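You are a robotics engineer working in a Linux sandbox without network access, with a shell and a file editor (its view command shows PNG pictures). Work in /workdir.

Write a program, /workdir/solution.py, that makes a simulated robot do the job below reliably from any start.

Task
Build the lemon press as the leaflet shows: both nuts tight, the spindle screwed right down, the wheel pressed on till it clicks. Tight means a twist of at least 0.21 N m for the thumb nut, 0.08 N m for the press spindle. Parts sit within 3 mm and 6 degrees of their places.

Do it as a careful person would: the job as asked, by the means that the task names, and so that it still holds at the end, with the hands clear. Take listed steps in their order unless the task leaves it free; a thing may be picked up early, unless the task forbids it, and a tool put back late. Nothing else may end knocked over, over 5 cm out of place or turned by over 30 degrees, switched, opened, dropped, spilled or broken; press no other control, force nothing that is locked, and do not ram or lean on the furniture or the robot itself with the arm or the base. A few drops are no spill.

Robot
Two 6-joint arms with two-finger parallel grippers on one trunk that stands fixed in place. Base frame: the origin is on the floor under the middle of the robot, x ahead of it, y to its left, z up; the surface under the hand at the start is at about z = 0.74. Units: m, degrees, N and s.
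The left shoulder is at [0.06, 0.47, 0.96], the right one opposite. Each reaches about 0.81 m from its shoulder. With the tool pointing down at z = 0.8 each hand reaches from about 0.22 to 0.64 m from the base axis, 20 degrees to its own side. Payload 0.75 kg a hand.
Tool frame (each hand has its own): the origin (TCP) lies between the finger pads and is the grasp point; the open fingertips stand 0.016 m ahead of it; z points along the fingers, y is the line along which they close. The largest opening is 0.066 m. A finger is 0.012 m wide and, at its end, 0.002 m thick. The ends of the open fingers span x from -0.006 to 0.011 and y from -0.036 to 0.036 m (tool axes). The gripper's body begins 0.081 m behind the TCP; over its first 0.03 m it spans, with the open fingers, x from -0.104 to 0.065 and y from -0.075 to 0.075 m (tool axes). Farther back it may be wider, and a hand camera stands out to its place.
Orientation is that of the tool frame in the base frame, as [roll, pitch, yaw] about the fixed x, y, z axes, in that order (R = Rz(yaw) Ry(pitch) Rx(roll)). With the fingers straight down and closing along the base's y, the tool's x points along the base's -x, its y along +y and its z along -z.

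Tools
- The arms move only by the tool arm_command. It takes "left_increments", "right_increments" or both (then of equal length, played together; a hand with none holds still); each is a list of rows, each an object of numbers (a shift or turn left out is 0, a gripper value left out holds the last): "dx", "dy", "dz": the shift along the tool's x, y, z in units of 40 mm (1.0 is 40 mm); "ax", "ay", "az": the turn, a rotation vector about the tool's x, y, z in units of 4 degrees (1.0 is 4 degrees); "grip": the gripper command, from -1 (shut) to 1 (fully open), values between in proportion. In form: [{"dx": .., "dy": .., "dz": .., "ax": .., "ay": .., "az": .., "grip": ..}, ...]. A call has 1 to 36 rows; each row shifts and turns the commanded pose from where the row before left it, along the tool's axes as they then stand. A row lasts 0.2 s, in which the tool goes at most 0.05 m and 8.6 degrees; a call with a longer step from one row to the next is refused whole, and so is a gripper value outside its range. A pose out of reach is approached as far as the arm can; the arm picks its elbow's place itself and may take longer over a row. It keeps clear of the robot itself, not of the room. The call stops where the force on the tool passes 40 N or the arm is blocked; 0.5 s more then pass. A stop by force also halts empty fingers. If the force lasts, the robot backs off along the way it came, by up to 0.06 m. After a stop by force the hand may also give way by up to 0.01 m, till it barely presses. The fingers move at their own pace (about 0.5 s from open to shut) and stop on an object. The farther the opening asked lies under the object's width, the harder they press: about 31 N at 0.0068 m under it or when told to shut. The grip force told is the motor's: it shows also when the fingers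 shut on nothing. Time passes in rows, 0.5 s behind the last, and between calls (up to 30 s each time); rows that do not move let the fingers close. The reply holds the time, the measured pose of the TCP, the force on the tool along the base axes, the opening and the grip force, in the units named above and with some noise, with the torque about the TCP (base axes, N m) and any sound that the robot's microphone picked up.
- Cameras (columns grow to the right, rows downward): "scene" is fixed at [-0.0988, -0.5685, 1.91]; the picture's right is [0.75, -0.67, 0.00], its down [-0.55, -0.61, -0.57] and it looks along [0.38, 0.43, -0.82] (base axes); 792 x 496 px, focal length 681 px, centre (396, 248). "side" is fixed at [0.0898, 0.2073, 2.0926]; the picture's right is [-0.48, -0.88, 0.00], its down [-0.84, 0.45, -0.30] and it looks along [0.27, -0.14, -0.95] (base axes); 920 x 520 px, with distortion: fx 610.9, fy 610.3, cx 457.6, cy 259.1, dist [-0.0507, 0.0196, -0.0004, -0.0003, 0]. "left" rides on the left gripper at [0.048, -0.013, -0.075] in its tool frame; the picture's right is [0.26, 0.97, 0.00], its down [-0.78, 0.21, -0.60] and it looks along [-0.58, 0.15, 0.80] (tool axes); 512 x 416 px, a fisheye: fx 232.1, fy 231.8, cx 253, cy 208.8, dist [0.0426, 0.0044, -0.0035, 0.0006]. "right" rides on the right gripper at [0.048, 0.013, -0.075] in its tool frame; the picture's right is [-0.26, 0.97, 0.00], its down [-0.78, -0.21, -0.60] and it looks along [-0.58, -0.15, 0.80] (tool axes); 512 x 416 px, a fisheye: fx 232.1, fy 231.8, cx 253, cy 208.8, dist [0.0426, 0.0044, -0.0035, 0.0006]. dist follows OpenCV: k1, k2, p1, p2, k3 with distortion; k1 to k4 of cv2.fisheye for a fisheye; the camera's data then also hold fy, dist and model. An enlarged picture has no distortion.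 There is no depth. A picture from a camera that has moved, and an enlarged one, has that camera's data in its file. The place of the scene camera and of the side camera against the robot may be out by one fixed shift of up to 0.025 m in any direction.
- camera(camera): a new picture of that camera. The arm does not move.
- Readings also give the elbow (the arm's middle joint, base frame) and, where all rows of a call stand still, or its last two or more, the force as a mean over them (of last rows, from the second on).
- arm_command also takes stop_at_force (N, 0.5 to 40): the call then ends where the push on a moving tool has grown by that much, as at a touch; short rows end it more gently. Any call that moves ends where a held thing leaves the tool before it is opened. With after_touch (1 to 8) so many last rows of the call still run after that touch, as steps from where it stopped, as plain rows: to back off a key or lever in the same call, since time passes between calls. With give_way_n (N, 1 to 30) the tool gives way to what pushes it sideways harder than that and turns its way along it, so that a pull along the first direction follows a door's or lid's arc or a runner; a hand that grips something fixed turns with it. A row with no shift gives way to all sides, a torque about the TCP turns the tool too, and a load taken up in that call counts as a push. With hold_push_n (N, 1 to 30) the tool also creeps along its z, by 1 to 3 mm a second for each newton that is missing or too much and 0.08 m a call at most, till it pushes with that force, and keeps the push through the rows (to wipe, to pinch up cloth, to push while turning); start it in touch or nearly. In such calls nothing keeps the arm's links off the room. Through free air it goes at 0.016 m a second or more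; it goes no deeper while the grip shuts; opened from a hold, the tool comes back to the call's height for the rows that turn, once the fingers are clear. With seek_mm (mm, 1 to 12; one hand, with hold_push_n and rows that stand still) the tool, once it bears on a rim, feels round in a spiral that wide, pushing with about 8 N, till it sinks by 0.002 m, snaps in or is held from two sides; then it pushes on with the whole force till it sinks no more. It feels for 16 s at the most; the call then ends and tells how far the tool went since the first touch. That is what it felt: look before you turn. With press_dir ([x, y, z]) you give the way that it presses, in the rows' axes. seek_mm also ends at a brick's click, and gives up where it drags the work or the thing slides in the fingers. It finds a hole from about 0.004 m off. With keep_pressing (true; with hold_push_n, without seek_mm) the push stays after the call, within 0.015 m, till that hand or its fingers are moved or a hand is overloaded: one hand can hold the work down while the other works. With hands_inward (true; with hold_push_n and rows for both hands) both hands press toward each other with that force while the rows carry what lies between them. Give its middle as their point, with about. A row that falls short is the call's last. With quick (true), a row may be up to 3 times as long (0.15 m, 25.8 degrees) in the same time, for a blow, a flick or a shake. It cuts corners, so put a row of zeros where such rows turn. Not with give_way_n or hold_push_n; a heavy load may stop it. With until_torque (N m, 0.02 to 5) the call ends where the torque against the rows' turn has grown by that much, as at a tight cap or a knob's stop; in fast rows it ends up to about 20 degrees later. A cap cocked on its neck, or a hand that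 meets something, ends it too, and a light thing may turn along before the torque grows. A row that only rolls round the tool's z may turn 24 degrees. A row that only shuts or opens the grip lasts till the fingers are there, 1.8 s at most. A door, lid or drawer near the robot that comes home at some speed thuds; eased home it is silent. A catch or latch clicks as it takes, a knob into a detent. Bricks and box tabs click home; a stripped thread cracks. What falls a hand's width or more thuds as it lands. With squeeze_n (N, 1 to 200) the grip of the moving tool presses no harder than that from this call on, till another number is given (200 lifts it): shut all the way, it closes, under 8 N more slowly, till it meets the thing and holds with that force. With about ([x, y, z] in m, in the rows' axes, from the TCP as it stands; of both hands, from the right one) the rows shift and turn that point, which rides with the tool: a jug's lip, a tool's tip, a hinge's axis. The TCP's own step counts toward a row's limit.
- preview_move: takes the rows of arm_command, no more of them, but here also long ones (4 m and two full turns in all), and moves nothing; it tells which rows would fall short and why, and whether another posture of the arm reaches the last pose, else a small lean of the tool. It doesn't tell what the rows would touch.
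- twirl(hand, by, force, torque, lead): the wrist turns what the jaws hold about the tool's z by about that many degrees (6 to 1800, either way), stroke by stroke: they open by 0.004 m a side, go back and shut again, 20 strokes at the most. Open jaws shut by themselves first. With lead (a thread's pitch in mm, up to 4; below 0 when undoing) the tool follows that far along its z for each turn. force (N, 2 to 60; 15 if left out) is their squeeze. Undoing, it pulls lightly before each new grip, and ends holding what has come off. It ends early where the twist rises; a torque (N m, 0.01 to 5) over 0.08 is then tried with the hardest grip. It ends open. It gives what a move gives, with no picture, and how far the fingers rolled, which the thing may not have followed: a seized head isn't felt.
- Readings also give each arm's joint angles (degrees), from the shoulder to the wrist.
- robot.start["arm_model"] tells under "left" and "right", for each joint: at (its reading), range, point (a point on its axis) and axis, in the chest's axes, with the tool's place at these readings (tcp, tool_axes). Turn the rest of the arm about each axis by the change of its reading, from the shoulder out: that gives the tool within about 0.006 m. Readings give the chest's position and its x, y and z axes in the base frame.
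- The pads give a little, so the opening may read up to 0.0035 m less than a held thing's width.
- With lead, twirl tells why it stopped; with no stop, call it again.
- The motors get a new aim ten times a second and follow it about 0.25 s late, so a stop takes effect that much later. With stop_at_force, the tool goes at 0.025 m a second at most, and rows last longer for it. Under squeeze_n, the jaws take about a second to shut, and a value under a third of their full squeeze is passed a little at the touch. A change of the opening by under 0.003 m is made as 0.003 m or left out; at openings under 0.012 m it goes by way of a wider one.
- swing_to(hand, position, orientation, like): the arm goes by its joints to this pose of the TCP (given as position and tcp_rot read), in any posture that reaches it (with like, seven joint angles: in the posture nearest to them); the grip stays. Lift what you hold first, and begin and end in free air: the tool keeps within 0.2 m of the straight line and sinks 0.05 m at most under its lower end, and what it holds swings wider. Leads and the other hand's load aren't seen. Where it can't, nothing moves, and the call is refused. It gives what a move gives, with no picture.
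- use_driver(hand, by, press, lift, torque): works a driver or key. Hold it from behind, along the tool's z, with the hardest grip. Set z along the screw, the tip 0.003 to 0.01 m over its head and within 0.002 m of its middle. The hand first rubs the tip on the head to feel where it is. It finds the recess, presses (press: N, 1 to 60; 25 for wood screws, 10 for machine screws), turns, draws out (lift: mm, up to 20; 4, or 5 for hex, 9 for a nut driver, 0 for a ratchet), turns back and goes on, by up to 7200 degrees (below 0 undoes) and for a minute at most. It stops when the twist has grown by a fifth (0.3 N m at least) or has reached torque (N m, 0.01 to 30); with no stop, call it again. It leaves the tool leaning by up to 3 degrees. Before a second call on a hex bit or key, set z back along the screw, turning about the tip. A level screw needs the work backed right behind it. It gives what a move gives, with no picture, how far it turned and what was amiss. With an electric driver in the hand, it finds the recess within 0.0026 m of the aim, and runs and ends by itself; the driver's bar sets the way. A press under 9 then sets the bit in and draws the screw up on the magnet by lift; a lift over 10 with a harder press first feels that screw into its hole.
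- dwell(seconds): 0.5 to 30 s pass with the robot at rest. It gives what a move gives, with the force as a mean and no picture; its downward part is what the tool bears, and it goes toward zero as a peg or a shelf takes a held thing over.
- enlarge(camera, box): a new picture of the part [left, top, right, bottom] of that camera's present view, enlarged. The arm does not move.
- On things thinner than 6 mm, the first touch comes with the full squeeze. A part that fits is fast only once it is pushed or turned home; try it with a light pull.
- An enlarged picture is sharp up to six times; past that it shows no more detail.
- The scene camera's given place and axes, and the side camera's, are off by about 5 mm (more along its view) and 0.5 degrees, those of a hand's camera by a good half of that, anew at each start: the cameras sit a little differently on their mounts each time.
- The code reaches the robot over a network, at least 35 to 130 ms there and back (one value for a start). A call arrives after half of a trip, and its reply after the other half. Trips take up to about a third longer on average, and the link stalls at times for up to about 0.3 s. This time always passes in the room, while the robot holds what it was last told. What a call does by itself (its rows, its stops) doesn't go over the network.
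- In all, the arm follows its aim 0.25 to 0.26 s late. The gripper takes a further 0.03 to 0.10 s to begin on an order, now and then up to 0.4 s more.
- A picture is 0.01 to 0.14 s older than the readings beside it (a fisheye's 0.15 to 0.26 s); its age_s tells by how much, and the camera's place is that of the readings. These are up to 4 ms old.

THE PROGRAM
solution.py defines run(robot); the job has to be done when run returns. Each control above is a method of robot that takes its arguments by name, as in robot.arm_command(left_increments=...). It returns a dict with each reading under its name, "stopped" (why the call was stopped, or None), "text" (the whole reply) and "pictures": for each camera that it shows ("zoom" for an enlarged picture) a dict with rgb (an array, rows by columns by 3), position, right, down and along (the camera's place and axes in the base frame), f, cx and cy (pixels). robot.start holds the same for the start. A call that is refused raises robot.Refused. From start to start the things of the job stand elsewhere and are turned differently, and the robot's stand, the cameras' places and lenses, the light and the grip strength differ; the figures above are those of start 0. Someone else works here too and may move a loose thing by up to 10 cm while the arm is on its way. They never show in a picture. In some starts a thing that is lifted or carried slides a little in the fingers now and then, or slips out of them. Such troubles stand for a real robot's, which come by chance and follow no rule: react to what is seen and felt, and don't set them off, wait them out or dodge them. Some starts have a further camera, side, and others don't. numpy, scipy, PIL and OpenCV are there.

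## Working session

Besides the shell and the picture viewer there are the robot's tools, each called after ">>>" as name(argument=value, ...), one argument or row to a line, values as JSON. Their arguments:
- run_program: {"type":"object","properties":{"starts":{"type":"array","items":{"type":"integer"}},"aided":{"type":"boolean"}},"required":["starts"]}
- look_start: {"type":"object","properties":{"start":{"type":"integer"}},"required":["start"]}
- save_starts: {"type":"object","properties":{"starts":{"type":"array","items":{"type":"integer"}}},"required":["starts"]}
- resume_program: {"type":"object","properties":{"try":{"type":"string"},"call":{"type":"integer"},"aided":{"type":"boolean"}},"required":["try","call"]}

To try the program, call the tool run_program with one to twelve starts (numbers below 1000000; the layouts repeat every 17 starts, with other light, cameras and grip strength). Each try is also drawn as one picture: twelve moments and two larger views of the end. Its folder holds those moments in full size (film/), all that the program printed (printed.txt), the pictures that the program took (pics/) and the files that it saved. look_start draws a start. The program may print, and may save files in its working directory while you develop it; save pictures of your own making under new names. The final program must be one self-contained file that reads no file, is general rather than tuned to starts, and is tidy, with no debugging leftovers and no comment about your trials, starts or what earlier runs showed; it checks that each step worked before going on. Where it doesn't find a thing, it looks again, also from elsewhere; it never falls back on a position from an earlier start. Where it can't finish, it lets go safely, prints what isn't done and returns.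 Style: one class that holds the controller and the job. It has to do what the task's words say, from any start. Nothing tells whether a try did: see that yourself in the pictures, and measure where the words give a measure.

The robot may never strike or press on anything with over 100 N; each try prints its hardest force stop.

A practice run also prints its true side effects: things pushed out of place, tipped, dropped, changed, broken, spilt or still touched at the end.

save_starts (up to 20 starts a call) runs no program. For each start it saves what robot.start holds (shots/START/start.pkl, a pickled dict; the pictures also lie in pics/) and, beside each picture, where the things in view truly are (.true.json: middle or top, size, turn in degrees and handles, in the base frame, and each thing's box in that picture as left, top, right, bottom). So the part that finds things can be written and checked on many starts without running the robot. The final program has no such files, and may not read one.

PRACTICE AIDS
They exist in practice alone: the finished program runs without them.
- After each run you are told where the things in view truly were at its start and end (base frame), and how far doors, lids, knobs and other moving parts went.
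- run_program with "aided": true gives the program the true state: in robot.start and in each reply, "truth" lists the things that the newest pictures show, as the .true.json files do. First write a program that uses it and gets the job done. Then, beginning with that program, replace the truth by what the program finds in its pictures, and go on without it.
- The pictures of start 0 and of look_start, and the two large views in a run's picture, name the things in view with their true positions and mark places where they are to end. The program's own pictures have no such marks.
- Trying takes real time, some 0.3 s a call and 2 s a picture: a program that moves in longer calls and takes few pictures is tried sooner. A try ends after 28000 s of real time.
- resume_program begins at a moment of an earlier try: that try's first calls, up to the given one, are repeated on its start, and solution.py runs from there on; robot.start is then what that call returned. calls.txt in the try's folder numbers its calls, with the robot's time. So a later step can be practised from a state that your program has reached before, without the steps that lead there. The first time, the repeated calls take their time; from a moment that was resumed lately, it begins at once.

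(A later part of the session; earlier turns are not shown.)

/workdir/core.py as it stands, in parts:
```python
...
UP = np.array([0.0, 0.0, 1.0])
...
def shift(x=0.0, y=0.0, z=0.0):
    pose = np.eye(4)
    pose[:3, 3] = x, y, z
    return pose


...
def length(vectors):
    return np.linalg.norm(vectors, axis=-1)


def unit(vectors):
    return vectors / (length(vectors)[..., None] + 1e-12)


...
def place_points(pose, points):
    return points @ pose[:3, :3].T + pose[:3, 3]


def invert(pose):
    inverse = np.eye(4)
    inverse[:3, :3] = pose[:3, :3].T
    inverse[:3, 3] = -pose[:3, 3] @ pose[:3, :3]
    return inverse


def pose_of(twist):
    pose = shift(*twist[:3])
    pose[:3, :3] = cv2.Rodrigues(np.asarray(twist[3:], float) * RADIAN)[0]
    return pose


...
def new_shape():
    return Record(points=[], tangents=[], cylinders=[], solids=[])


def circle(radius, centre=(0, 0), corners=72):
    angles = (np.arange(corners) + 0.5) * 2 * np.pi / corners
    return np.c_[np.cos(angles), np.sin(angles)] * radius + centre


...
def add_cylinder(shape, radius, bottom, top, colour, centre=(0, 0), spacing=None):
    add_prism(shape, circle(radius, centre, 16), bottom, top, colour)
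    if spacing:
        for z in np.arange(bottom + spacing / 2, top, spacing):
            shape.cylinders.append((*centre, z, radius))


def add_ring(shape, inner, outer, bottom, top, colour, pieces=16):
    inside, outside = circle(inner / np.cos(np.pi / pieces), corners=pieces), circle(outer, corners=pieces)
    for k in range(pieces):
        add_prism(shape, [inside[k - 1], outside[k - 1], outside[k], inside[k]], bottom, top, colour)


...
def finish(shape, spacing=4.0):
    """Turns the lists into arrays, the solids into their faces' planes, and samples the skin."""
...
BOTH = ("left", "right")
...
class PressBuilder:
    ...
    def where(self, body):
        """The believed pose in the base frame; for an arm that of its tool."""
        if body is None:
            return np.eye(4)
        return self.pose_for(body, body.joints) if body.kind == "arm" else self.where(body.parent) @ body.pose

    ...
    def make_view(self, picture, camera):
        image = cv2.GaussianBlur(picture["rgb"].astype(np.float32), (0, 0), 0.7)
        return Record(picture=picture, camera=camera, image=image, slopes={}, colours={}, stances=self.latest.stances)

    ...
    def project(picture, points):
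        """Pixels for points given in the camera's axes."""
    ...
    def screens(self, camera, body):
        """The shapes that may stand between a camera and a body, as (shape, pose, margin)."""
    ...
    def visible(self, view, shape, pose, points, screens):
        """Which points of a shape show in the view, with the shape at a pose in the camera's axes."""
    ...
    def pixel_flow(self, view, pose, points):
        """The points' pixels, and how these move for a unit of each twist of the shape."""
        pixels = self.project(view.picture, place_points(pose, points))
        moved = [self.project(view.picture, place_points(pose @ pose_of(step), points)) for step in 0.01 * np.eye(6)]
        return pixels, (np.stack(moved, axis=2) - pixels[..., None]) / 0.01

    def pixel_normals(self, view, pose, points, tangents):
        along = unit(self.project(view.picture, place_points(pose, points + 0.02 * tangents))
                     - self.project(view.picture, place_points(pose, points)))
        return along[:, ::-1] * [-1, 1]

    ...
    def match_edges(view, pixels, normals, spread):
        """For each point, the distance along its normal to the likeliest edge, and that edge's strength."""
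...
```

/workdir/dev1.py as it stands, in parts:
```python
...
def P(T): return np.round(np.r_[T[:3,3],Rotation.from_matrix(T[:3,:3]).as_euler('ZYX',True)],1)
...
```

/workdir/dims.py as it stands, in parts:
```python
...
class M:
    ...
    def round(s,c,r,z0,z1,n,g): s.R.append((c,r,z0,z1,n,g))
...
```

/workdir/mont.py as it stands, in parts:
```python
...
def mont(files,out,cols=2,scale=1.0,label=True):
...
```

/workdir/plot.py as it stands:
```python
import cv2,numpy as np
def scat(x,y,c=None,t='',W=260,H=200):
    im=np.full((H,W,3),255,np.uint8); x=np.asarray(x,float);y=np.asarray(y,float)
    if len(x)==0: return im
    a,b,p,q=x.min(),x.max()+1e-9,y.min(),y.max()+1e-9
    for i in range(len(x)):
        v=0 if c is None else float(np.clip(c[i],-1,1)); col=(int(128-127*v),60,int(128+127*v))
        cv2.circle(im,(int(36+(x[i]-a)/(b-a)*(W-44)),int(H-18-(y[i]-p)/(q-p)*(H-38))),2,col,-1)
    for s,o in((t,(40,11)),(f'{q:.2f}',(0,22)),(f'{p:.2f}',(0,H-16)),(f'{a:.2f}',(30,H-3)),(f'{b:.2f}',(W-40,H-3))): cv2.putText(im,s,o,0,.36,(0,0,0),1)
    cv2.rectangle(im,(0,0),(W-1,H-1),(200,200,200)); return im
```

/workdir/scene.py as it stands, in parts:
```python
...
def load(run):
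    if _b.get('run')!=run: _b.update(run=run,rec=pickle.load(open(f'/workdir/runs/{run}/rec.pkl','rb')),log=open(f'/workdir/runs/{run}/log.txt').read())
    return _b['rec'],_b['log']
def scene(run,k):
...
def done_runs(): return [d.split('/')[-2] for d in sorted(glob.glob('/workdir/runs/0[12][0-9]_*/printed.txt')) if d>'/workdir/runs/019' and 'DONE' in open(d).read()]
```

```bash
cd /workdir && export OMP_NUM_THREADS=1 && cat off.py | head -80; cat dims.py | head -70; cat dev0.py dev1.py
```

```text
# offline helpers on top of core
import subprocess; subprocess.run(['python3','/workdir/build.py'])
from core import *
import core,an,time,pickle
from mont import mont
from plot import scat
def rgbpic(p): return dict(p,rgb=p['bgr'][...,::-1])
def tpose(t,dz=0): return on_table(t['centre'][0]*1e3,t['centre'][1]*1e3,t['yaw'])@shift(z=dz)
def from_truth(b,truth,sd=2):
    th={}
    for t in truth: th.setdefault(t['name'],[]).append(t)
    S=FLAT*[sd,sd,1,1,1,sd/2]; W={}
    def add(k,T,parent=None,s=S): W.setdefault(k,[]).append(b.add_body(k,parent,T,s)); return W[k][-1]
    add('base',tpose(th['press base'][0])); add('pan',tpose(th['juice pan'][0])@shift(y=13))
    for n,k in(('hoop','hoop'),('press ram','ram')):
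        if n in th: add(k,tpose(th[n][0]))
    if len(th.get('stave',[]))==10:
        c=np.mean([t['centre'] for t in th['stave']],0)*1e3; r=add('rack',on_table(c[0],c[1],th['stave'][0]['yaw']))
        for s in RACK_SLOTS: add('stave',s,r,[.4,.4,.1,.2,.2,1])
    if len(th.get('spacer tube',[]))==2:
        c=np.mean([t['centre'] for t in th['spacer tube']],0)*1e3; r=add('stand',on_table(c[0],c[1],th['spacer tube'][0]['yaw']))
        for s in STAND_SLOTS: add('tube',s,r,[.4,.4,.1,.2,.2,1])
    return W
def draw(b,view,bodies=None,scale=2,col=(255,0,255),im=None):
    if im is None:
        im=cv2.resize(view.picture['rgb'][...,::-1],None,fx=scale,fy=scale,interpolation=cv2.INTER_CUBIC); im=np.clip(255*(im/255.)**.75,0,255).astype(np.uint8)
    for o in bodies or b.bodies:
        if o.shape is None or o.kind=='palm': continue
        T=invert(b.where(view.camera))@b.where(o); P,t=b.edges(view,o.shape,T,b.screens(view.camera,o))
        for u in (b.project(view.picture,place_points(T,P))+.5)*scale-.5: cv2.circle(im,(int(u[0]*16),int(u[1]*16)),12,col,-1,cv2.LINE_AA,4)
    return im
def fake(rec):
    st=dict(rec[0]); st['pictures']={k:rgbpic(p) for k,p in st['pictures'].items()}; return PressBuilder(Record(start=st))
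def replay_views(run,tag='survey',n=None):
    rec=pickle.load(open(f'/workdir/runs/{run}/rec.pkl','rb')); st=dict(rec[0]); dec=lambda p:dict(p,rgb=cv2.imdecode(p['rgb'],1))
    st['pictures']={k:dec(p) for k,p in st['pictures'].items()}; b=PressBuilder(Record(start=st)); views=[]
    for d in rec[1:]:
        if d['tag']!=tag: continue
        if 'left_position' in d: b.note(d)
        for c,p in d['pictures'].items():
            if c in BOTH: views.append(b.make_view(dec(p),b.arms[c].camera))
    return b,views[:n]
# offline: parametric edge model fit (mm units)
from an import *
from scipy.optimize import least_squares
class M:
    def __init__(s): s.P=[];s.T=[];s.g=[];s.R=[];s.S=[]
    def line(s,a,b,n,g):
        a=np.array(a,float);b=np.array(b,float);t=(np.arange(n)+.5)/n*.9+.05
        s.P.append(a+np.outer(t,b-a));s.T.append(np.tile((b-a)/np.linalg.norm(b-a),(n,1)));s.g+= [g]*n
    def circle(s,c,r,z,n,g,a0=0,a1=360):
        a=np.radians(a0+(np.arange(n)+.5)/n*(a1-a0))
        s.P.append(np.c_[c[0]+r*np.cos(a),c[1]+r*np.sin(a),a*0+z]);s.T.append(np.c_[-np.sin(a),np.cos(a),a*0]);s.g+=[g]*n
    def poly(s,pts,z,n,g):
        for i in range(len(pts)): s.line([*pts[i-1],z],[*pts[i],z],n,g)
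    def rrect(s,hx,hy,r,z,n,g,c=(0,0)):
        for sx in(1,-1):
            s.line([c[0]+sx*hx,c[1]-hy+r,z],[c[0]+sx*hx,c[1]+hy-r,z],n,g); s.line([c[0]-hx+r,c[1]+sx*hy,z],[c[0]+hx-r,c[1]+sx*hy,z],n,g)
        if r>0:
            for k,(sx,sy) in enumerate([(1,1),(-1,1),(-1,-1),(1,-1)]): s.circle((c[0]+sx*(hx-r),c[1]+sy*(hy-r)),r,z,3,g+'c',90*k,90*k+90)
    def round(s,c,r,z0,z1,n,g): s.R.append((c,r,z0,z1,n,g))
    def prism(s,pts,z0,z1,e=0.3):
        pts=np.array(pts,float); d=np.roll(pts,-1,0)-pts; n=np.c_[d[:,1],-d[:,0]]; n/=np.linalg.norm(n,axis=1)[:,None]
        n*=np.sign(((pts-pts.mean(0))*n).sum(1))[:,None]
        s.S.append((np.r_[np.c_[n,n[:,0]*0],[[0,0,1],[0,0,-1]]],np.r_[(n*pts).sum(1),z1,-z0]-e))
    def box(s,c,hx,hy,z0,z1,a=0,e=0.3): s.prism(rectpts(c,hx,hy,a),z0,z1,e)
    def cyl(s,c,r,z0,z1,e=0.2):
        a=np.arange(20)*np.pi/10; s.prism(np.c_[c[0]+r*np.cos(a),c[1]+r*np.sin(a)],z0,z1,e)
    def pts(s,eye):
        P=list(s.P);T=list(s.T);g=list(s.g)
        for c,r,z0,z1,n,gg in s.R:
            d=eye[:2]-c; a=np.arctan2(d[1],d[0]); b=np.arccos(min(1,r/np.hypot(*d))); z=z0+(np.arange(n)+.5)/n*(z1-z0)
            for sg in(1,-1):
                P.append(np.c_[z*0+c[0]+r*np.cos(a+sg*b),z*0+c[1]+r*np.sin(a+sg*b),z]);T.append(np.tile([0,0,1.],(n,1)));g+=[gg]*n
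        return np.vstack(P),np.vstack(T),np.array(g)
    def vis(s,P,eye):
        ok=np.ones(len(P),bool); D=eye-P
        for N,d in s.S:
            a=d-P@N.T; b=D@N.T; t=a/np.where(np.abs(b)<1e-9,1e-9,b)
            ok&=~(np.maximum(np.where(b<0,t,-9).max(1),0)<np.minimum(np.where(b>=0,t,9).min(1),1))
        return ok
def rectpts(c,hx,hy,a=0):
    a=np.radians(a); R=np.array([[np.cos(a),-np.sin(a)],[np.sin(a),np.cos(a)]])
    return np.array([[hx,hy],[-hx,hy],[-hx,-hy],[hx,-hy]])@R.T+c
def camT(p):
    T=np.eye(4); R=np.c_[p['right'],p['down'],p['along']]; u,_,v=np.linalg.svd(R); T[:3,:3]=u@v; T[:3,3]=p['position']*1000; return T
def projc(p,P):
    return proj(dict(p,position=np.zeros(3),right=np.eye(3)[0],down=np.eye(3)[1],along=np.eye(3)[2]),P)
def objT(x,y,yaw,z=740):
    T=np.eye(4);T[:3,:3]=Rot.from_euler('z',yaw,degrees=True).as_matrix();T[:3,3]=x,y,z;return T
def dT(v):
    T=np.eye(4);T[:3,:3]=Rot.from_rotvec(v[3:]).as_matrix();T[:3,3]=v[:3];return T
def ap(T,P): return P@T[:3,:3].T+T[:3,3]
def profiles(p,m,T,R,step=1.0):
    eye=np.linalg.inv(T)[:3,3]; P,t,g=m.pts(eye); ok=m.vis(P,eye)
    Pc=ap(T,P); dist=np.linalg.norm(Pc,axis=1); d=Pc/dist[:,None]; n=np.cross(d,t@T[:3,:3].T); sn=np.linalg.norm(n,axis=1); ok&=sn>0.15; n/=sn[:,None]+1e-12; tt=np.cross(n,d)
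    uv=projc(p,d); px=1e-4/np.linalg.norm(projc(p,d+1e-4*n)-uv,axis=1)*step
    H,W=p['bgr'].shape[:2]; ok&=(uv[:,0]>3)&(uv[:,0]<W-4)&(uv[:,1]>3)&(uv[:,1]<H-4)&(d[:,2]>.1)
    k=np.arange(-R-1,R+2)
    if 'I' not in p: p['I']=cv2.GaussianBlur(np.log(p['bgr'].astype(np.float32)+25),(0,0),0.7)
    pr=0
    for o in(-1.5,0,1.5):
        q=projc(p,d[:,None]+px[:,None,None]*(k[None,:,None]*n[:,None]+o*tt[:,None])).astype(np.float32)
        pr=pr+cv2.remap(p['I'],q[...,0],q[...,1],cv2.INTER_LINEAR,borderMode=cv2.BORDER_REPLICATE)/3
    G=np.linalg.norm(pr[:,2:]-pr[:,:-2],axis=2)/2
    if 'mask' in p:
        q=np.clip(uv,0,[W-1,H-1]).astype(int); ok&=~p['mask'][q[:,1],q[:,0]]
    return P,ok,d,n,px,G,dist,g
def match(p,m,T,R,sig):
    P,ok,d,n,px,G,dist,g=profiles(p,m,T,R)
    k=np.arange(-R,R+1); pk=np.zeros_like(G,bool); pk[:,1:-1]=(G[:,1:-1]>=G[:,:-2])&(G[:,1:-1]>G[:,2:])
    sc=pk*np.minimum(G,0.3)*np.exp(-.5*(k/sig)**2); j=np.clip(sc.argmax(1),1,2*R-1); i=np.arange(len(j))
import pickle, time, traceback
class Spy:
    """records every call"""
    def __init__(s,robot): s._r=robot; s.start=robot.start; s.Refused=robot.Refused; s.rec=[]; s.f=open('png.bin','w+b'); s.tag='start'; s.keep('start',{},robot.start); s.t=0
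    def keep(s,name,k,r):
        d={a:v for a,v in r.items() if a!='pictures'}; d['call']=name; d['args']=k; d['tag']=s.tag
        d['pictures']={c:dict(p,rgb=s.f.write(cv2.imencode('.png',p['rgb'])[1].tobytes())) for c,p in r.get('pictures',{}).items()}; s.rec.append(d); s.t=r.get('time_s',getattr(s,'t',0))
    def __getattr__(s,name):
        def f(**k):
            r=getattr(s._r,name)(**k); s.keep(name,k,r); return r
        return f
    def save(s):
        import os,resource; print('peak MB',resource.getrusage(resource.RUSAGE_SELF).ru_maxrss//1024); s.f.seek(0)
        for d in s.rec:
            for p in d['pictures'].values(): p['rgb']=np.frombuffer(s.f.read(p['rgb']),np.uint8)
        pickle.dump(s.rec,open('rec.pkl','wb')); os.remove('png.bin')
LOG=open('log.txt','w') if __name__!='offline' else None
def log(*a): print(*a,file=LOG,flush=True)
np.set_printoptions(precision=2,suppress=True,linewidth=200)
import functools,io
def P(T): return np.round(np.r_[T[:3,3],Rotation.from_matrix(T[:3,:3]).as_euler('ZYX',True)],1)
def brief(x):
    if isinstance(x,Record):
        if hasattr(x,'side'): return x.side[0].upper()
        if hasattr(x,'kind'): return x.kind
        if hasattr(x,'cost') and hasattr(x,'arm'): return f'<{x.arm.side} cost {x.cost:.2f} tilt {angle_between(x.pick[:3,2],-UP):.0f}/{angle_between(x.put[:3,2],-UP):.0f} {x.grasp.use}>'
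        return '.'
    if isinstance(x,np.ndarray): return str(P(x)) if x.shape==(4,4) else str(x.round(1)) if x.size<7 else '#'
    if isinstance(x,(float,np.floating)): return f'{x:.2f}'
    if isinstance(x,(list,tuple)): return '('+','.join(map(brief,x))+')' if len(x)<5 else '#'
    return str(x)[:40]
DEPTH=[0]
def traced(name,extra=None,head=False):
    f=getattr(PressBuilder,name)
    def g(s,*a,**k):
        if head: log(' '*DEPTH[0]+f'[{len(s.robot.rec)-1} t{s.robot.t:.0f}]>',name,*map(brief,a))
        DEPTH[0]+=head; t0=time.process_time(); pre=extra(s,a,None) if extra else None
        try: r=f(s,*a,**k)
        except PressBuilder.Trouble as e:
            if not getattr(e,'told',0): log(' '*DEPTH[0]+'TROUBLE',name,e); e.told=1
            raise
        finally: DEPTH[0]-=head
        dt=time.process_time()-t0
        if not head: log(' '*DEPTH[0]+f'[{len(s.robot.rec)-1}]',name,*[brief(x) for x in a if isinstance(x,Record) and hasattr(x,'kind')],'->',brief(r) if not isinstance(r,dict) else '',extra(s,a,pre) if extra else '',f'cpu{dt:.1f}' if dt>.6 else '')
        return r
    setattr(PressBuilder,name,g)
def x_conf(s,a,pre):
    if pre is None: s.obs=[]; return invert(s.where(a[0].camera))@s.where(a[1])@shift(*a[1].shape.middle)
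    T=invert(s.where(a[0].camera))@s.where(a[1])@shift(*a[1].shape.middle); return f'{twist_between(pre,T).round(1)} {s.obs}'
def x_move(s,a,pre): return 1 if pre is None else f'miss {(s.where(a[0])-a[1])[:3,3].round(1)} calls {len(s.robot.rec)-s.n0}' if 1 else 0
def x_move(s,a,pre):
    if pre is None: return len(s.robot.rec)
    return f'miss {(s.where(a[0])-a[1])[:3,3].round(1)} n{len(s.robot.rec)-pre}'
_obs,_res=PressBuilder.observe,PressBuilder.resemblance
def obs(s,v,b): r=_obs(s,v,b); s.__dict__.setdefault('obs',[]).append(round(float(r),2)); return r
def res(s,v,b): r=_res(s,v,b); s.__dict__.setdefault('obs',[]).append([round(float(x),2) for x in r]); return r
PressBuilder.observe,PressBuilder.resemblance=obs,res
for n in 'put_down look_round pick put_in set_aside search recover survey draw_base_near check_seat line_up close_in'.split()+[n for n in 'start_thread screw_home press_on offer hand_over'.split() if hasattr(PressBuilder,n)]: traced(n,head=True)
traced('confirm',x_conf); traced('settle',x_move); traced('lower',x_move); traced('travel',x_move); traced('plan'); traced('stroke',lambda s,a,p:1 if p is None else f'wound {s.wound(a[0]):.0f}'); traced('take_thread',lambda s,a,p:1 if p is None else f'z {a[1].pose[2,3]:.1f} tcp {(invert(s.where(a[1]))@s.where(a[0]))[:3,3].round(1)}'); traced('find',lambda s,a,p: 1 if p is None else P(s.where(a[0])))
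def x_push(s,a,p):
    if p is None: return 1
    r=s.robot.rec[-1]; arm=a[0]
    return f"F {r[arm.side+'_force']} T {r[arm.side+'_ft_torque']} lead {(arm.aim-arm.joints).round(2)} tcp {P(s.where(arm))} load {P(invert(s.where(s.base))@s.where(arm.held)) if arm.held else ''} "+' | '.join(l for l in r['text'].splitlines() if not l.startswith(('left','right','chest','time')))
traced('push',x_push); traced('set_grip',lambda s,a,p: 1 if p is None else f'open {a[0].opening:.1f} f {a[0].grip_force}'); traced('plan_base',lambda s,a,p:1)
_look=PressBuilder.look
def look(s,arm):
    v=_look(s,arm); s.robot.rec[-1]['belief']=[(b.kind,s.where(b)) for b in s.bodies]; return v
PressBuilder.look=look
def state(b):
    r=b.robot; b.robot=None
    for a in b.arms.values():
        if getattr(a,'view',None): a.view.slopes={}; a.view.colours={}
    d=pickle.dumps({k:v for k,v in b.__dict__.items()}); b.robot=r; return d
def run(robot):
    spy=Spy(robot); b=PressBuilder(spy); t0=time.time(); steps=STEPS
    if RESUME:
        b.__dict__.update(pickle.load(open(RESUME,'rb'))); b.robot=spy; b.note(robot.start)
    try:
        for name in steps:
            spy.tag=name if isinstance(name,str) else 'x'; log('=====',name,len(spy.rec)-1,'t',spy.t,'real',round(time.time()-t0),'cpu',round(time.process_time()))
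            if name=='draw_base_near': b.persist(b.draw_base_near)
            elif isinstance(name,str): getattr(b,name)()
            else: name(b)
            open(f'after_{spy.tag}_{len(spy.rec)-1}.pkl','wb').write(state(b))
        print('DONE')
    except Exception as e: log(traceback.format_exc()); print('EXC',spy.tag,repr(e))
    spy.save(); print('real',round(time.time()-t0),'robot',spy.t)
```

```bash
cd /workdir && export OMP_NUM_THREADS=1 && cat > t46.py <<'EOF'
from scene import *
ims=[]
for run in ['019_start20','020_start40','020_start41','020_start38']:
    rec,L=load(run); part=L.split('===== fit_wheel')[1]
    ks=list(dict.fromkeys(map(int,re.findall(r'\[(\d+)\] confirm wheel',part))))
    for k in (ks[0],ks[2],ks[-1]):
        b,v,arm=scene(run,k); c=b.project(v.picture,(invert(b.where(arm.camera))@b.where(b.wheel)@shift(z=10))[:3,3]).astype(int)
        im=cv2.resize(v.picture['rgb'],None,fx=3,fy=3,interpolation=cv2.INTER_CUBIC); x,y=np.maximum(c-[100,70],0)*3
        im=(255*(im/255.)**0.7).astype(np.uint8)
        ims.append(im[y:y+420,x:x+600])
mont(ims,'v/a.png',3,1)
EOF
python3 t46.py
```

```text
(no output)
```

View /workdir/v/a.png

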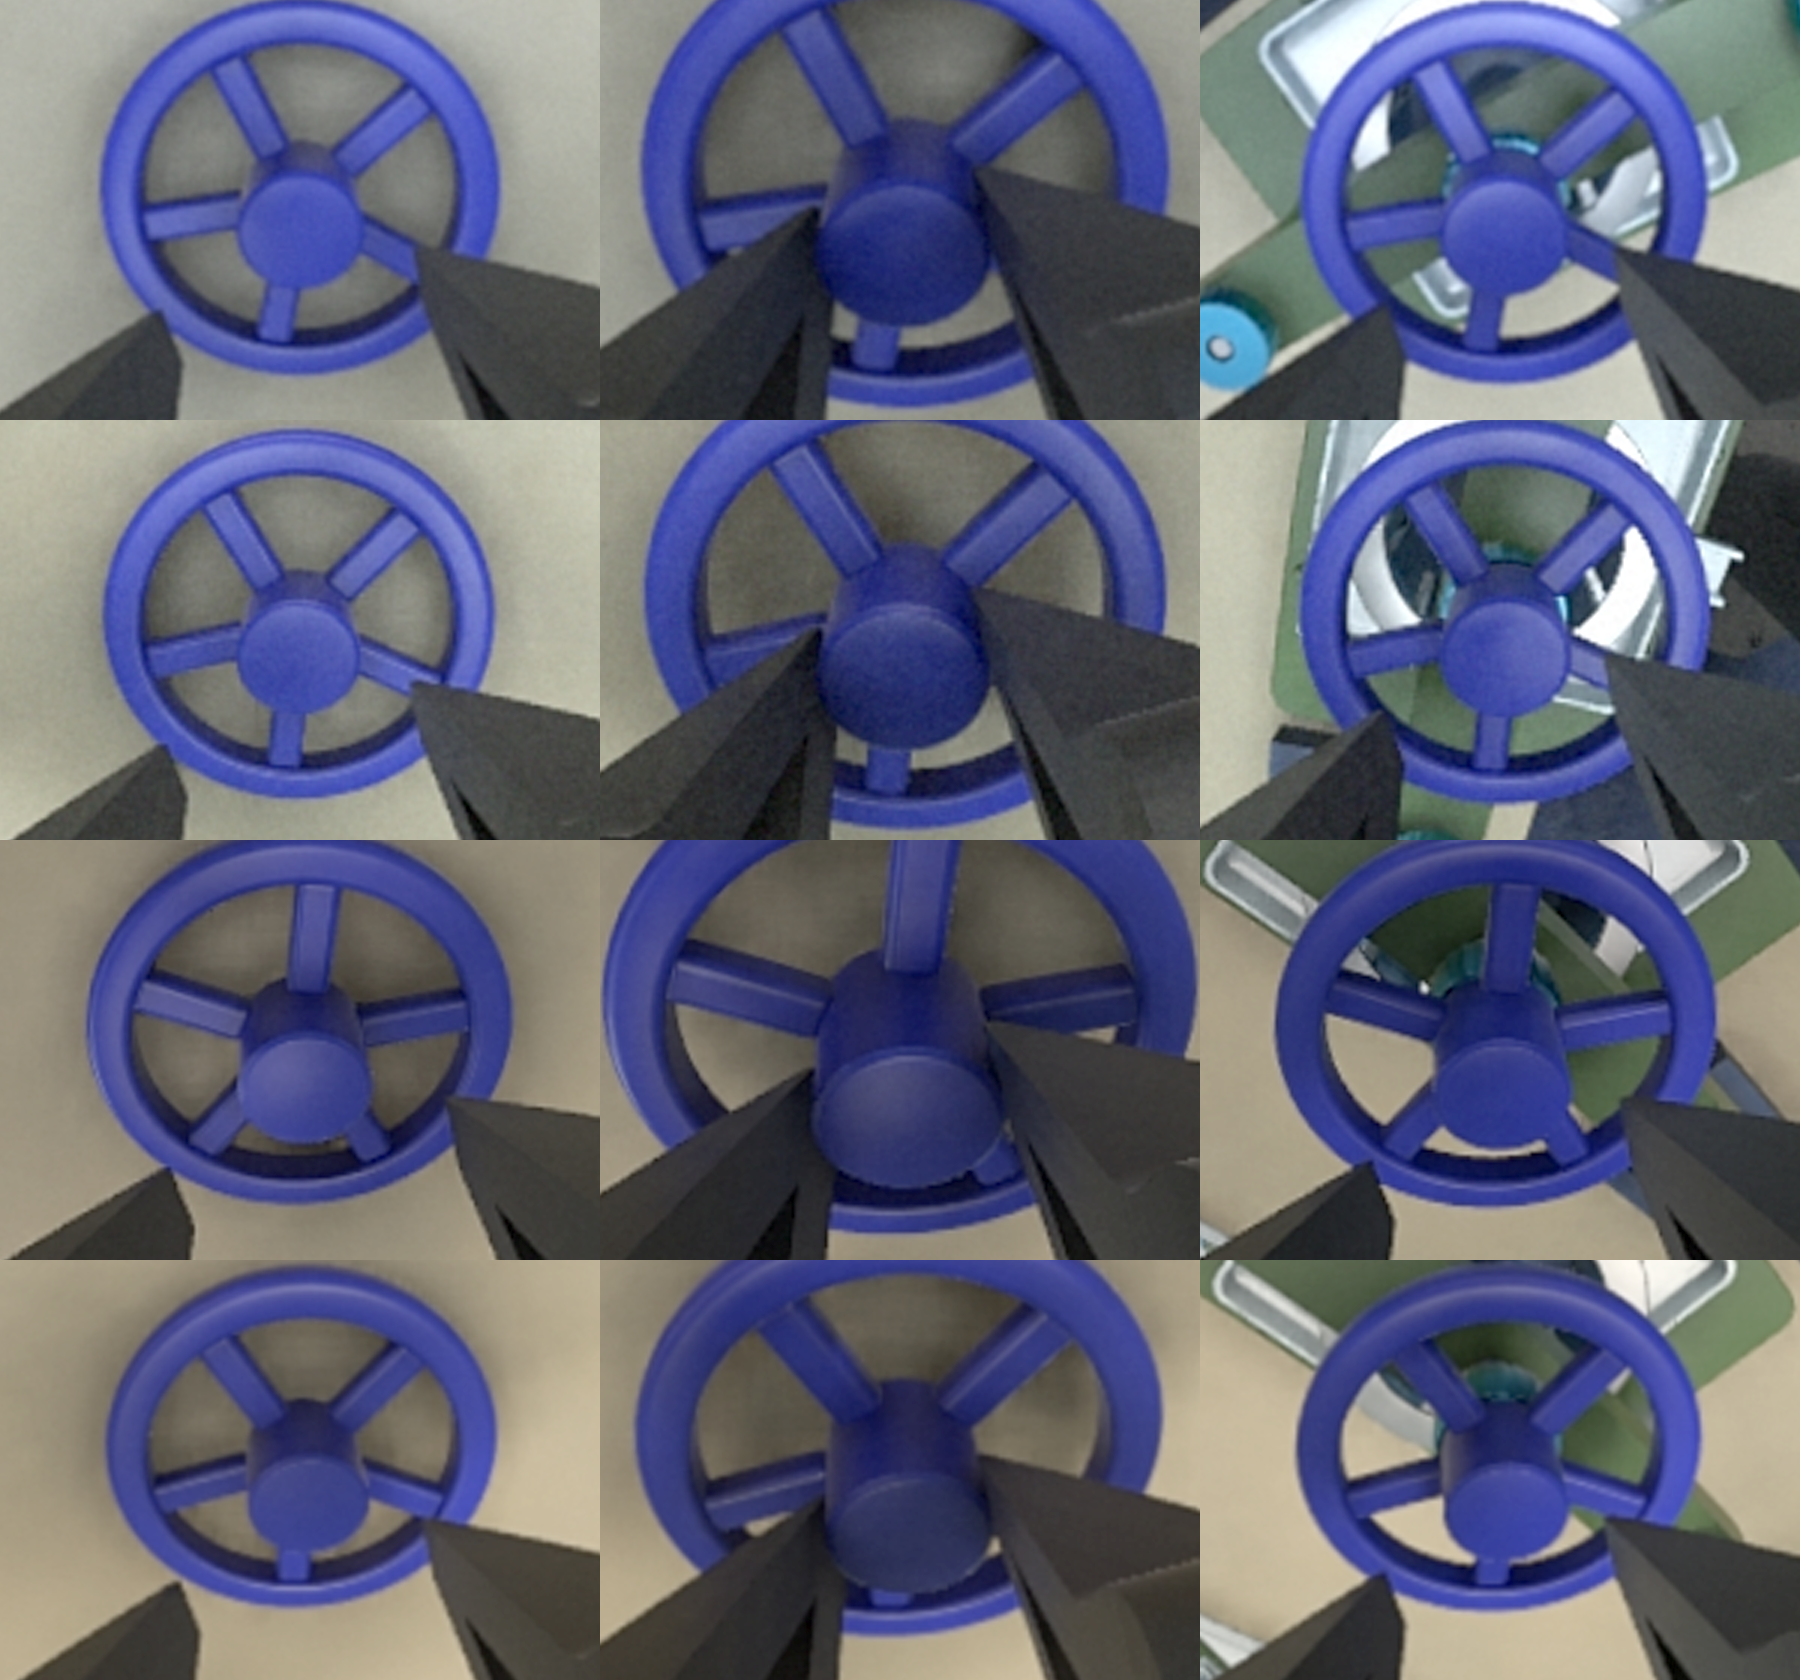

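```bash
cd /workdir && export OMP_NUM_THREADS=1 && cat > t47.py <<'EOF'
# collect wheel views: picture, camera-relative pose, screens
from scene import *
out=[]
for run in done_runs():
    rec,L=load(run); part=L.split('===== fit_wheel')[1]
    ks=list(dict.fromkeys(map(int,re.findall(r'\[(\d+)\] confirm wheel',part))))
    k0=int(part.split()[0])
    # other views in which the wheel lies near
    extra=[]
    for k,r in enumerate(rec[:k0]):
        if 'belief' in r and k>40:
            B=r['belief']; side=list(r['pictures'])[0]; cams=[T for kd,T in B if kd=='camera']; w=[T for kd,T in B if kd=='wheel'][0]
            p=(invert(cams[BOTH.index(side)])@w)[:3,3]
            if length(p)<260 and unit(p)[2]>0.75: extra.append((length(p),k))
    extra=[k for _,k in sorted(extra)[:12:4]]
    for k in ks[:5]+ks[-1:]+extra:
        b,v,arm=scene(run,k); cam=b.where(arm.camera)
        scr=[(s,invert(cam)@T,m) for s,T,m in b.screens(arm.camera,b.wheel)]
        T=invert(cam)@b.where(b.wheel)
        tag='extra' if k in extra else 'table' if b.where(b.wheel)[2,3]<741 else 'seat' if k==ks[-1] else 'held'
        out.append(dict(run=run,k=k,tag=tag,pic=v.picture,T=T,scr=scr,side=arm.side))
pickle.dump(out,open('v/wheelviews.pkl','wb')); print(len(out),[sum(o['tag']==t for o in out) for t in('extra','table','held','seat')])
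EOF
python3 t47.py
cat > t48.py <<'EOF'
from scene import *
import sys
V=pickle.load(open('v/wheelviews.pkl','rb'))
b,_,_=scene(V[0]['run'],V[0]['k'])
b.where=lambda x:np.eye(4)
names='ri_t zi_t ri_b zi_b rc zc rho ro_b zo_b rh_t zh_t rh rh_b zh_b'.split()
p=np.array([33.8,9.5,33.8,.5,39,7,3,41.5,1,11.6,24.6,12,12,0.])
def model(p,eye):
    d=dict(zip(names,p)); P=[];T=[];G=[]
    def ring(r,z,n,g):
        a=(np.arange(n)+.5)*2*np.pi/n; u=np.c_[np.cos(a),np.sin(a),0*a]; P.append(u*r+z*UP); T.append(np.cross(UP,u)); G.extend([g]*n)
    ring(d['ri_t'],d['zi_t'],60,0); ring(d['ri_b'],d['zi_b'],60,1)
    n=70; a=(np.arange(n)+.5)*2*np.pi/n; u=np.c_[np.cos(a),np.sin(a),0*a]; c=u*d['rc']+d['zc']*UP; t=np.cross(UP,u)
    nn=unit(np.cross(t,eye-c)); nn*=np.sign((nn*u).sum(1))[:,None]
    P.append(c+d['rho']*nn); T.append(t); G.extend(np.where(nn[:,2]>-.05,2,-1))
    ring(d['ro_b'],d['zo_b'],70,3); G[-70:]=np.where(nn[:,2]<-.05,3,-1)
    ring(d['rh_t'],d['zh_t'],36,4)
    sp=np.arccos(min(1,d['rh']/length(eye[:2]))); z=np.arange(1,24,2.)
    for sg in(-1,1):
        a=np.arctan2(eye[1],eye[0])+sg*sp; P.append(np.c_[z*0+d['rh']*np.cos(a),z*0+d['rh']*np.sin(a),z]); T.append(np.tile(UP,(len(z),1))); G.extend([5]*len(z))
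    ring(d['rh_b'],d['zh_b'],36,6)
    return np.vstack(P),np.vstack(T),np.array(G)
def solid(p):
    d=dict(zip(names,p)); s=new_shape(); add_cylinder(s,d['rh']-.2,0.3,d['zh_t']-.2,'red'); add_ring(s,max(d['ri_t'],d['ri_b'])+.1,40,d['zi_b']+.2,d['zi_t']-.2,'red',24); return finish(s,20)
for o in V:
    o['v']=b.make_view(o['pic'],None); o['x']=np.zeros(6)
    o['sd']=np.array([2,2,.6,.3,.3,.01]) if o['tag']in('table','extra') else np.array([2,2,3,3,3,.01])
for it,spread in enumerate([2.5,2,2,1.5,1.5,1.2,1.2,1.2]):
    sh=solid(p); H=np.eye(len(p))/2**2; g=np.zeros(len(p)); back=[]; R=[]
    for o in V:
        T=o['T']@pose_of(o['x']); eye=invert(T)[:3,3]; P,t,G=model(p,eye); v=o['v']
        ok=(G>=0)&(length(np.cross(unit(P-eye),t))>.15); ok[ok]=b.visible(v,sh,T,P[ok],o['scr'])
        if ok.sum()<60: back.append(None); continue
        px,flow=b.pixel_flow(v,T,P[ok]); n=b.pixel_normals(v,T,P[ok],t[ok]); dist,st=b.match_edges(v,px,n,spread)
        A=np.einsum('ni,nij->nj',n,flow)
        Bm=np.stack([((b.project(v.picture,place_points(T,model(p+.01*e,eye)[0][ok]))-px)*n).sum(1)/.01 for e in np.eye(len(p))],1)
        w=st/(1+(dist/(.7*spread))**2)**2/.5**2*.3
        Hxx=A.T@(A*w[:,None])+np.diag(1/o['sd']**2); gx=A.T@(w*dist)-o['x']/o['sd']**2; Hxp=A.T@(Bm*w[:,None]); K=np.linalg.inv(Hxx)
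        H+=Bm.T@(Bm*w[:,None])-Hxp.T@K@Hxp; g+=Bm.T@(w*dist)-Hxp.T@K@gx; back.append((K,gx,Hxp)); R.append(np.c_[G[ok],dist,st])
    dp=np.linalg.solve(H,g); p=p+dp
    for o,k in zip(V,back):
        if k: o['x']=o['x']+k[0]@(k[1]-k[2]@dp)
    R=np.vstack(R); print(dict(zip(names,p.round(2).tolist())))
    print('   ',[f'{int(k)}:{(R[:,0]==k).sum()} {np.mean((np.abs(R[R[:,0]==k,1])<.7)&(R[R[:,0]==k,2]>.1)):.2f}' for k in range(7)])
for tag in('extra','table','held','seat'):
    X=np.array([o['x'] for o in V if o['tag']==tag]); print(tag,X.mean(0),X.std(0))
ims=[]
for o in V[::len(V)//12][:12]:
    T=o['T']@pose_of(o['x']); eye=invert(T)[:3,3]; P,t,G=model(p,eye); v=o['v']; ok=G>=0; ok[ok]=b.visible(v,sh,T,P[ok],o['scr'])
    im=cv2.resize(v.picture['rgb'][...,::-1],None,fx=3,fy=3,interpolation=cv2.INTER_CUBIC); im=(255*(im/255.)**.7).astype(np.uint8)
    for u in (b.project(v.picture,place_points(T,P[ok]))+.5)*3-.5: cv2.circle(im,(int(u[0]*16),int(u[1]*16)),16,(0,255,0),-1,cv2.LINE_AA,4)
    c=b.project(v.picture,(T@shift(z=10))[:3,3]).astype(int); x,y=np.clip(c-[100,80],0,[312,256])*3; ims.append(im[y:y+480,x:x+600])
mont(ims,'v/a.png',3,1)
EOF
python3 t48.py
```

```text
108 [12, 34, 46, 16]
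{'ri_t': 33.78, 'zi_t': 9.2, 'ri_b': 33.6, 'zi_b': 0.2, 'rc': 37.84, 'zc': 6.88, 'rho': 3.81, 'ro_b': 41.26, 'zo_b': 0.43, 'rh_t': 11.59, 'zh_t': 23.87, 'rh': 11.92, 'rh_b': 11.88, 'zh_b': -0.26}
    ['0:4930 0.46', '1:3266 0.33', '2:3994 0.49', '3:1609 0.30', '4:3566 0.36', '5:1800 0.45', '6:1943 0.32']
{'ri_t': 33.78, 'zi_t': 9.07, 'ri_b': 33.42, 'zi_b': 0.22, 'rc': 37.61, 'zc': 6.8, 'rho': 3.97, 'ro_b': 41.24, 'zo_b': 0.36, 'rh_t': 11.61, 'zh_t': 23.48, 'rh': 11.9, 'rh_b': 11.79, 'zh_b': -0.48}
    ['0:4933 0.59', '1:3382 0.46', '2:3885 0.82', '3:1721 0.58', '4:3534 0.47', '5:1795 0.51', '6:1930 0.41']
{'ri_t': 33.78, 'zi_t': 9.03, 'ri_b': 33.29, 'zi_b': 0.33, 'rc': 37.59, 'zc': 6.77, 'rho': 3.99, 'ro_b': 41.27, 'zo_b': 0.39, 'rh_t': 11.64, 'zh_t': 23.24, 'rh': 11.89, 'rh_b': 11.72, 'zh_b': -0.68}
    ['0:4935 0.63', '1:3510 0.55', '2:3847 0.90', '3:1755 0.69', '4:3512 0.53', '5:1784 0.53', '6:1907 0.44']
{'ri_t': 33.77, 'zi_t': 9.01, 'ri_b': 33.21, 'zi_b': 0.41, 'rc': 37.53, 'zc': 6.72, 'rho': 4.06, 'ro_b': 41.29, 'zo_b': 0.43, 'rh_t': 11.67, 'zh_t': 23.13, 'rh': 11.9, 'rh_b': 11.67, 'zh_b': -0.81}
    ['0:4933 0.66', '1:3590 0.59', '2:3839 0.94', '3:1761 0.72', '4:3500 0.57', '5:1779 0.55', '6:1890 0.49']
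{'ri_t': 33.77, 'zi_t': 9.01, 'ri_b': 33.16, 'zi_b': 0.49, 'rc': 37.49, 'zc': 6.69, 'rho': 4.11, 'ro_b': 41.31, 'zo_b': 0.47, 'rh_t': 11.69, 'zh_t': 23.06, 'rh': 11.91, 'rh_b': 11.63, 'zh_b': -0.93}
    ['0:4929 0.67', '1:3625 0.61', '2:3832 0.94', '3:1767 0.75', '4:3485 0.58', '5:1774 0.56', '6:1875 0.49']
{'ri_t': 33.76, 'zi_t': 9.01, 'ri_b': 33.12, 'zi_b': 0.53, 'rc': 37.49, 'zc': 6.66, 'rho': 4.11, 'ro_b': 41.32, 'zo_b': 0.54, 'rh_t': 11.71, 'zh_t': 23.04, 'rh': 11.92, 'rh_b': 11.61, 'zh_b': -0.99}
    ['0:4931 0.68', '1:3656 0.62', '2:3823 0.95', '3:1771 0.75', '4:3476 0.59', '5:1770 0.57', '6:1859 0.50']
{'ri_t': 33.75, 'zi_t': 9.01, 'ri_b': 33.09, 'zi_b': 0.58, 'rc': 37.46, 'zc': 6.63, 'rho': 4.16, 'ro_b': 41.33, 'zo_b': 0.59, 'rh_t': 11.72, 'zh_t': 23.01, 'rh': 11.92, 'rh_b': 11.59, 'zh_b': -1.04}
    ['0:4931 0.67', '1:3677 0.62', '2:3826 0.95', '3:1769 0.75', '4:3472 0.60', '5:1769 0.57', '6:1853 0.51']
{'ri_t': 33.75, 'zi_t': 9.01, 'ri_b': 33.07, 'zi_b': 0.61, 'rc': 37.45, 'zc': 6.61, 'rho': 4.17, 'ro_b': 41.34, 'zo_b': 0.63, 'rh_t': 11.73, 'zh_t': 23.0, 'rh': 11.92, 'rh_b': 11.57, 'zh_b': -1.1}
    ['0:4928 0.67', '1:3695 0.62', '2:3823 0.94', '3:1772 0.76', '4:3469 0.60', '5:1768 0.57', '6:1839 0.51']
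extra [ 0.15  0.14 -0.1   0.02 -0.08  0.  ] [0.75 0.63 0.32 0.08 0.2  0.  ]
table [ 0.15 -0.1  -0.03  0.03  0.08 -0.  ] [0.53 0.64 0.67 0.3  0.13 0.  ]
held [0.12 0.09 0.51 0.24 0.47 0.  ] [0.24 0.36 0.4  0.85 0.51 0.  ]
seat [-0.37  0.05  1.78  0.15  0.3  -0.  ] [0.55 0.29 0.57 0.62 0.53 0.  ]
```

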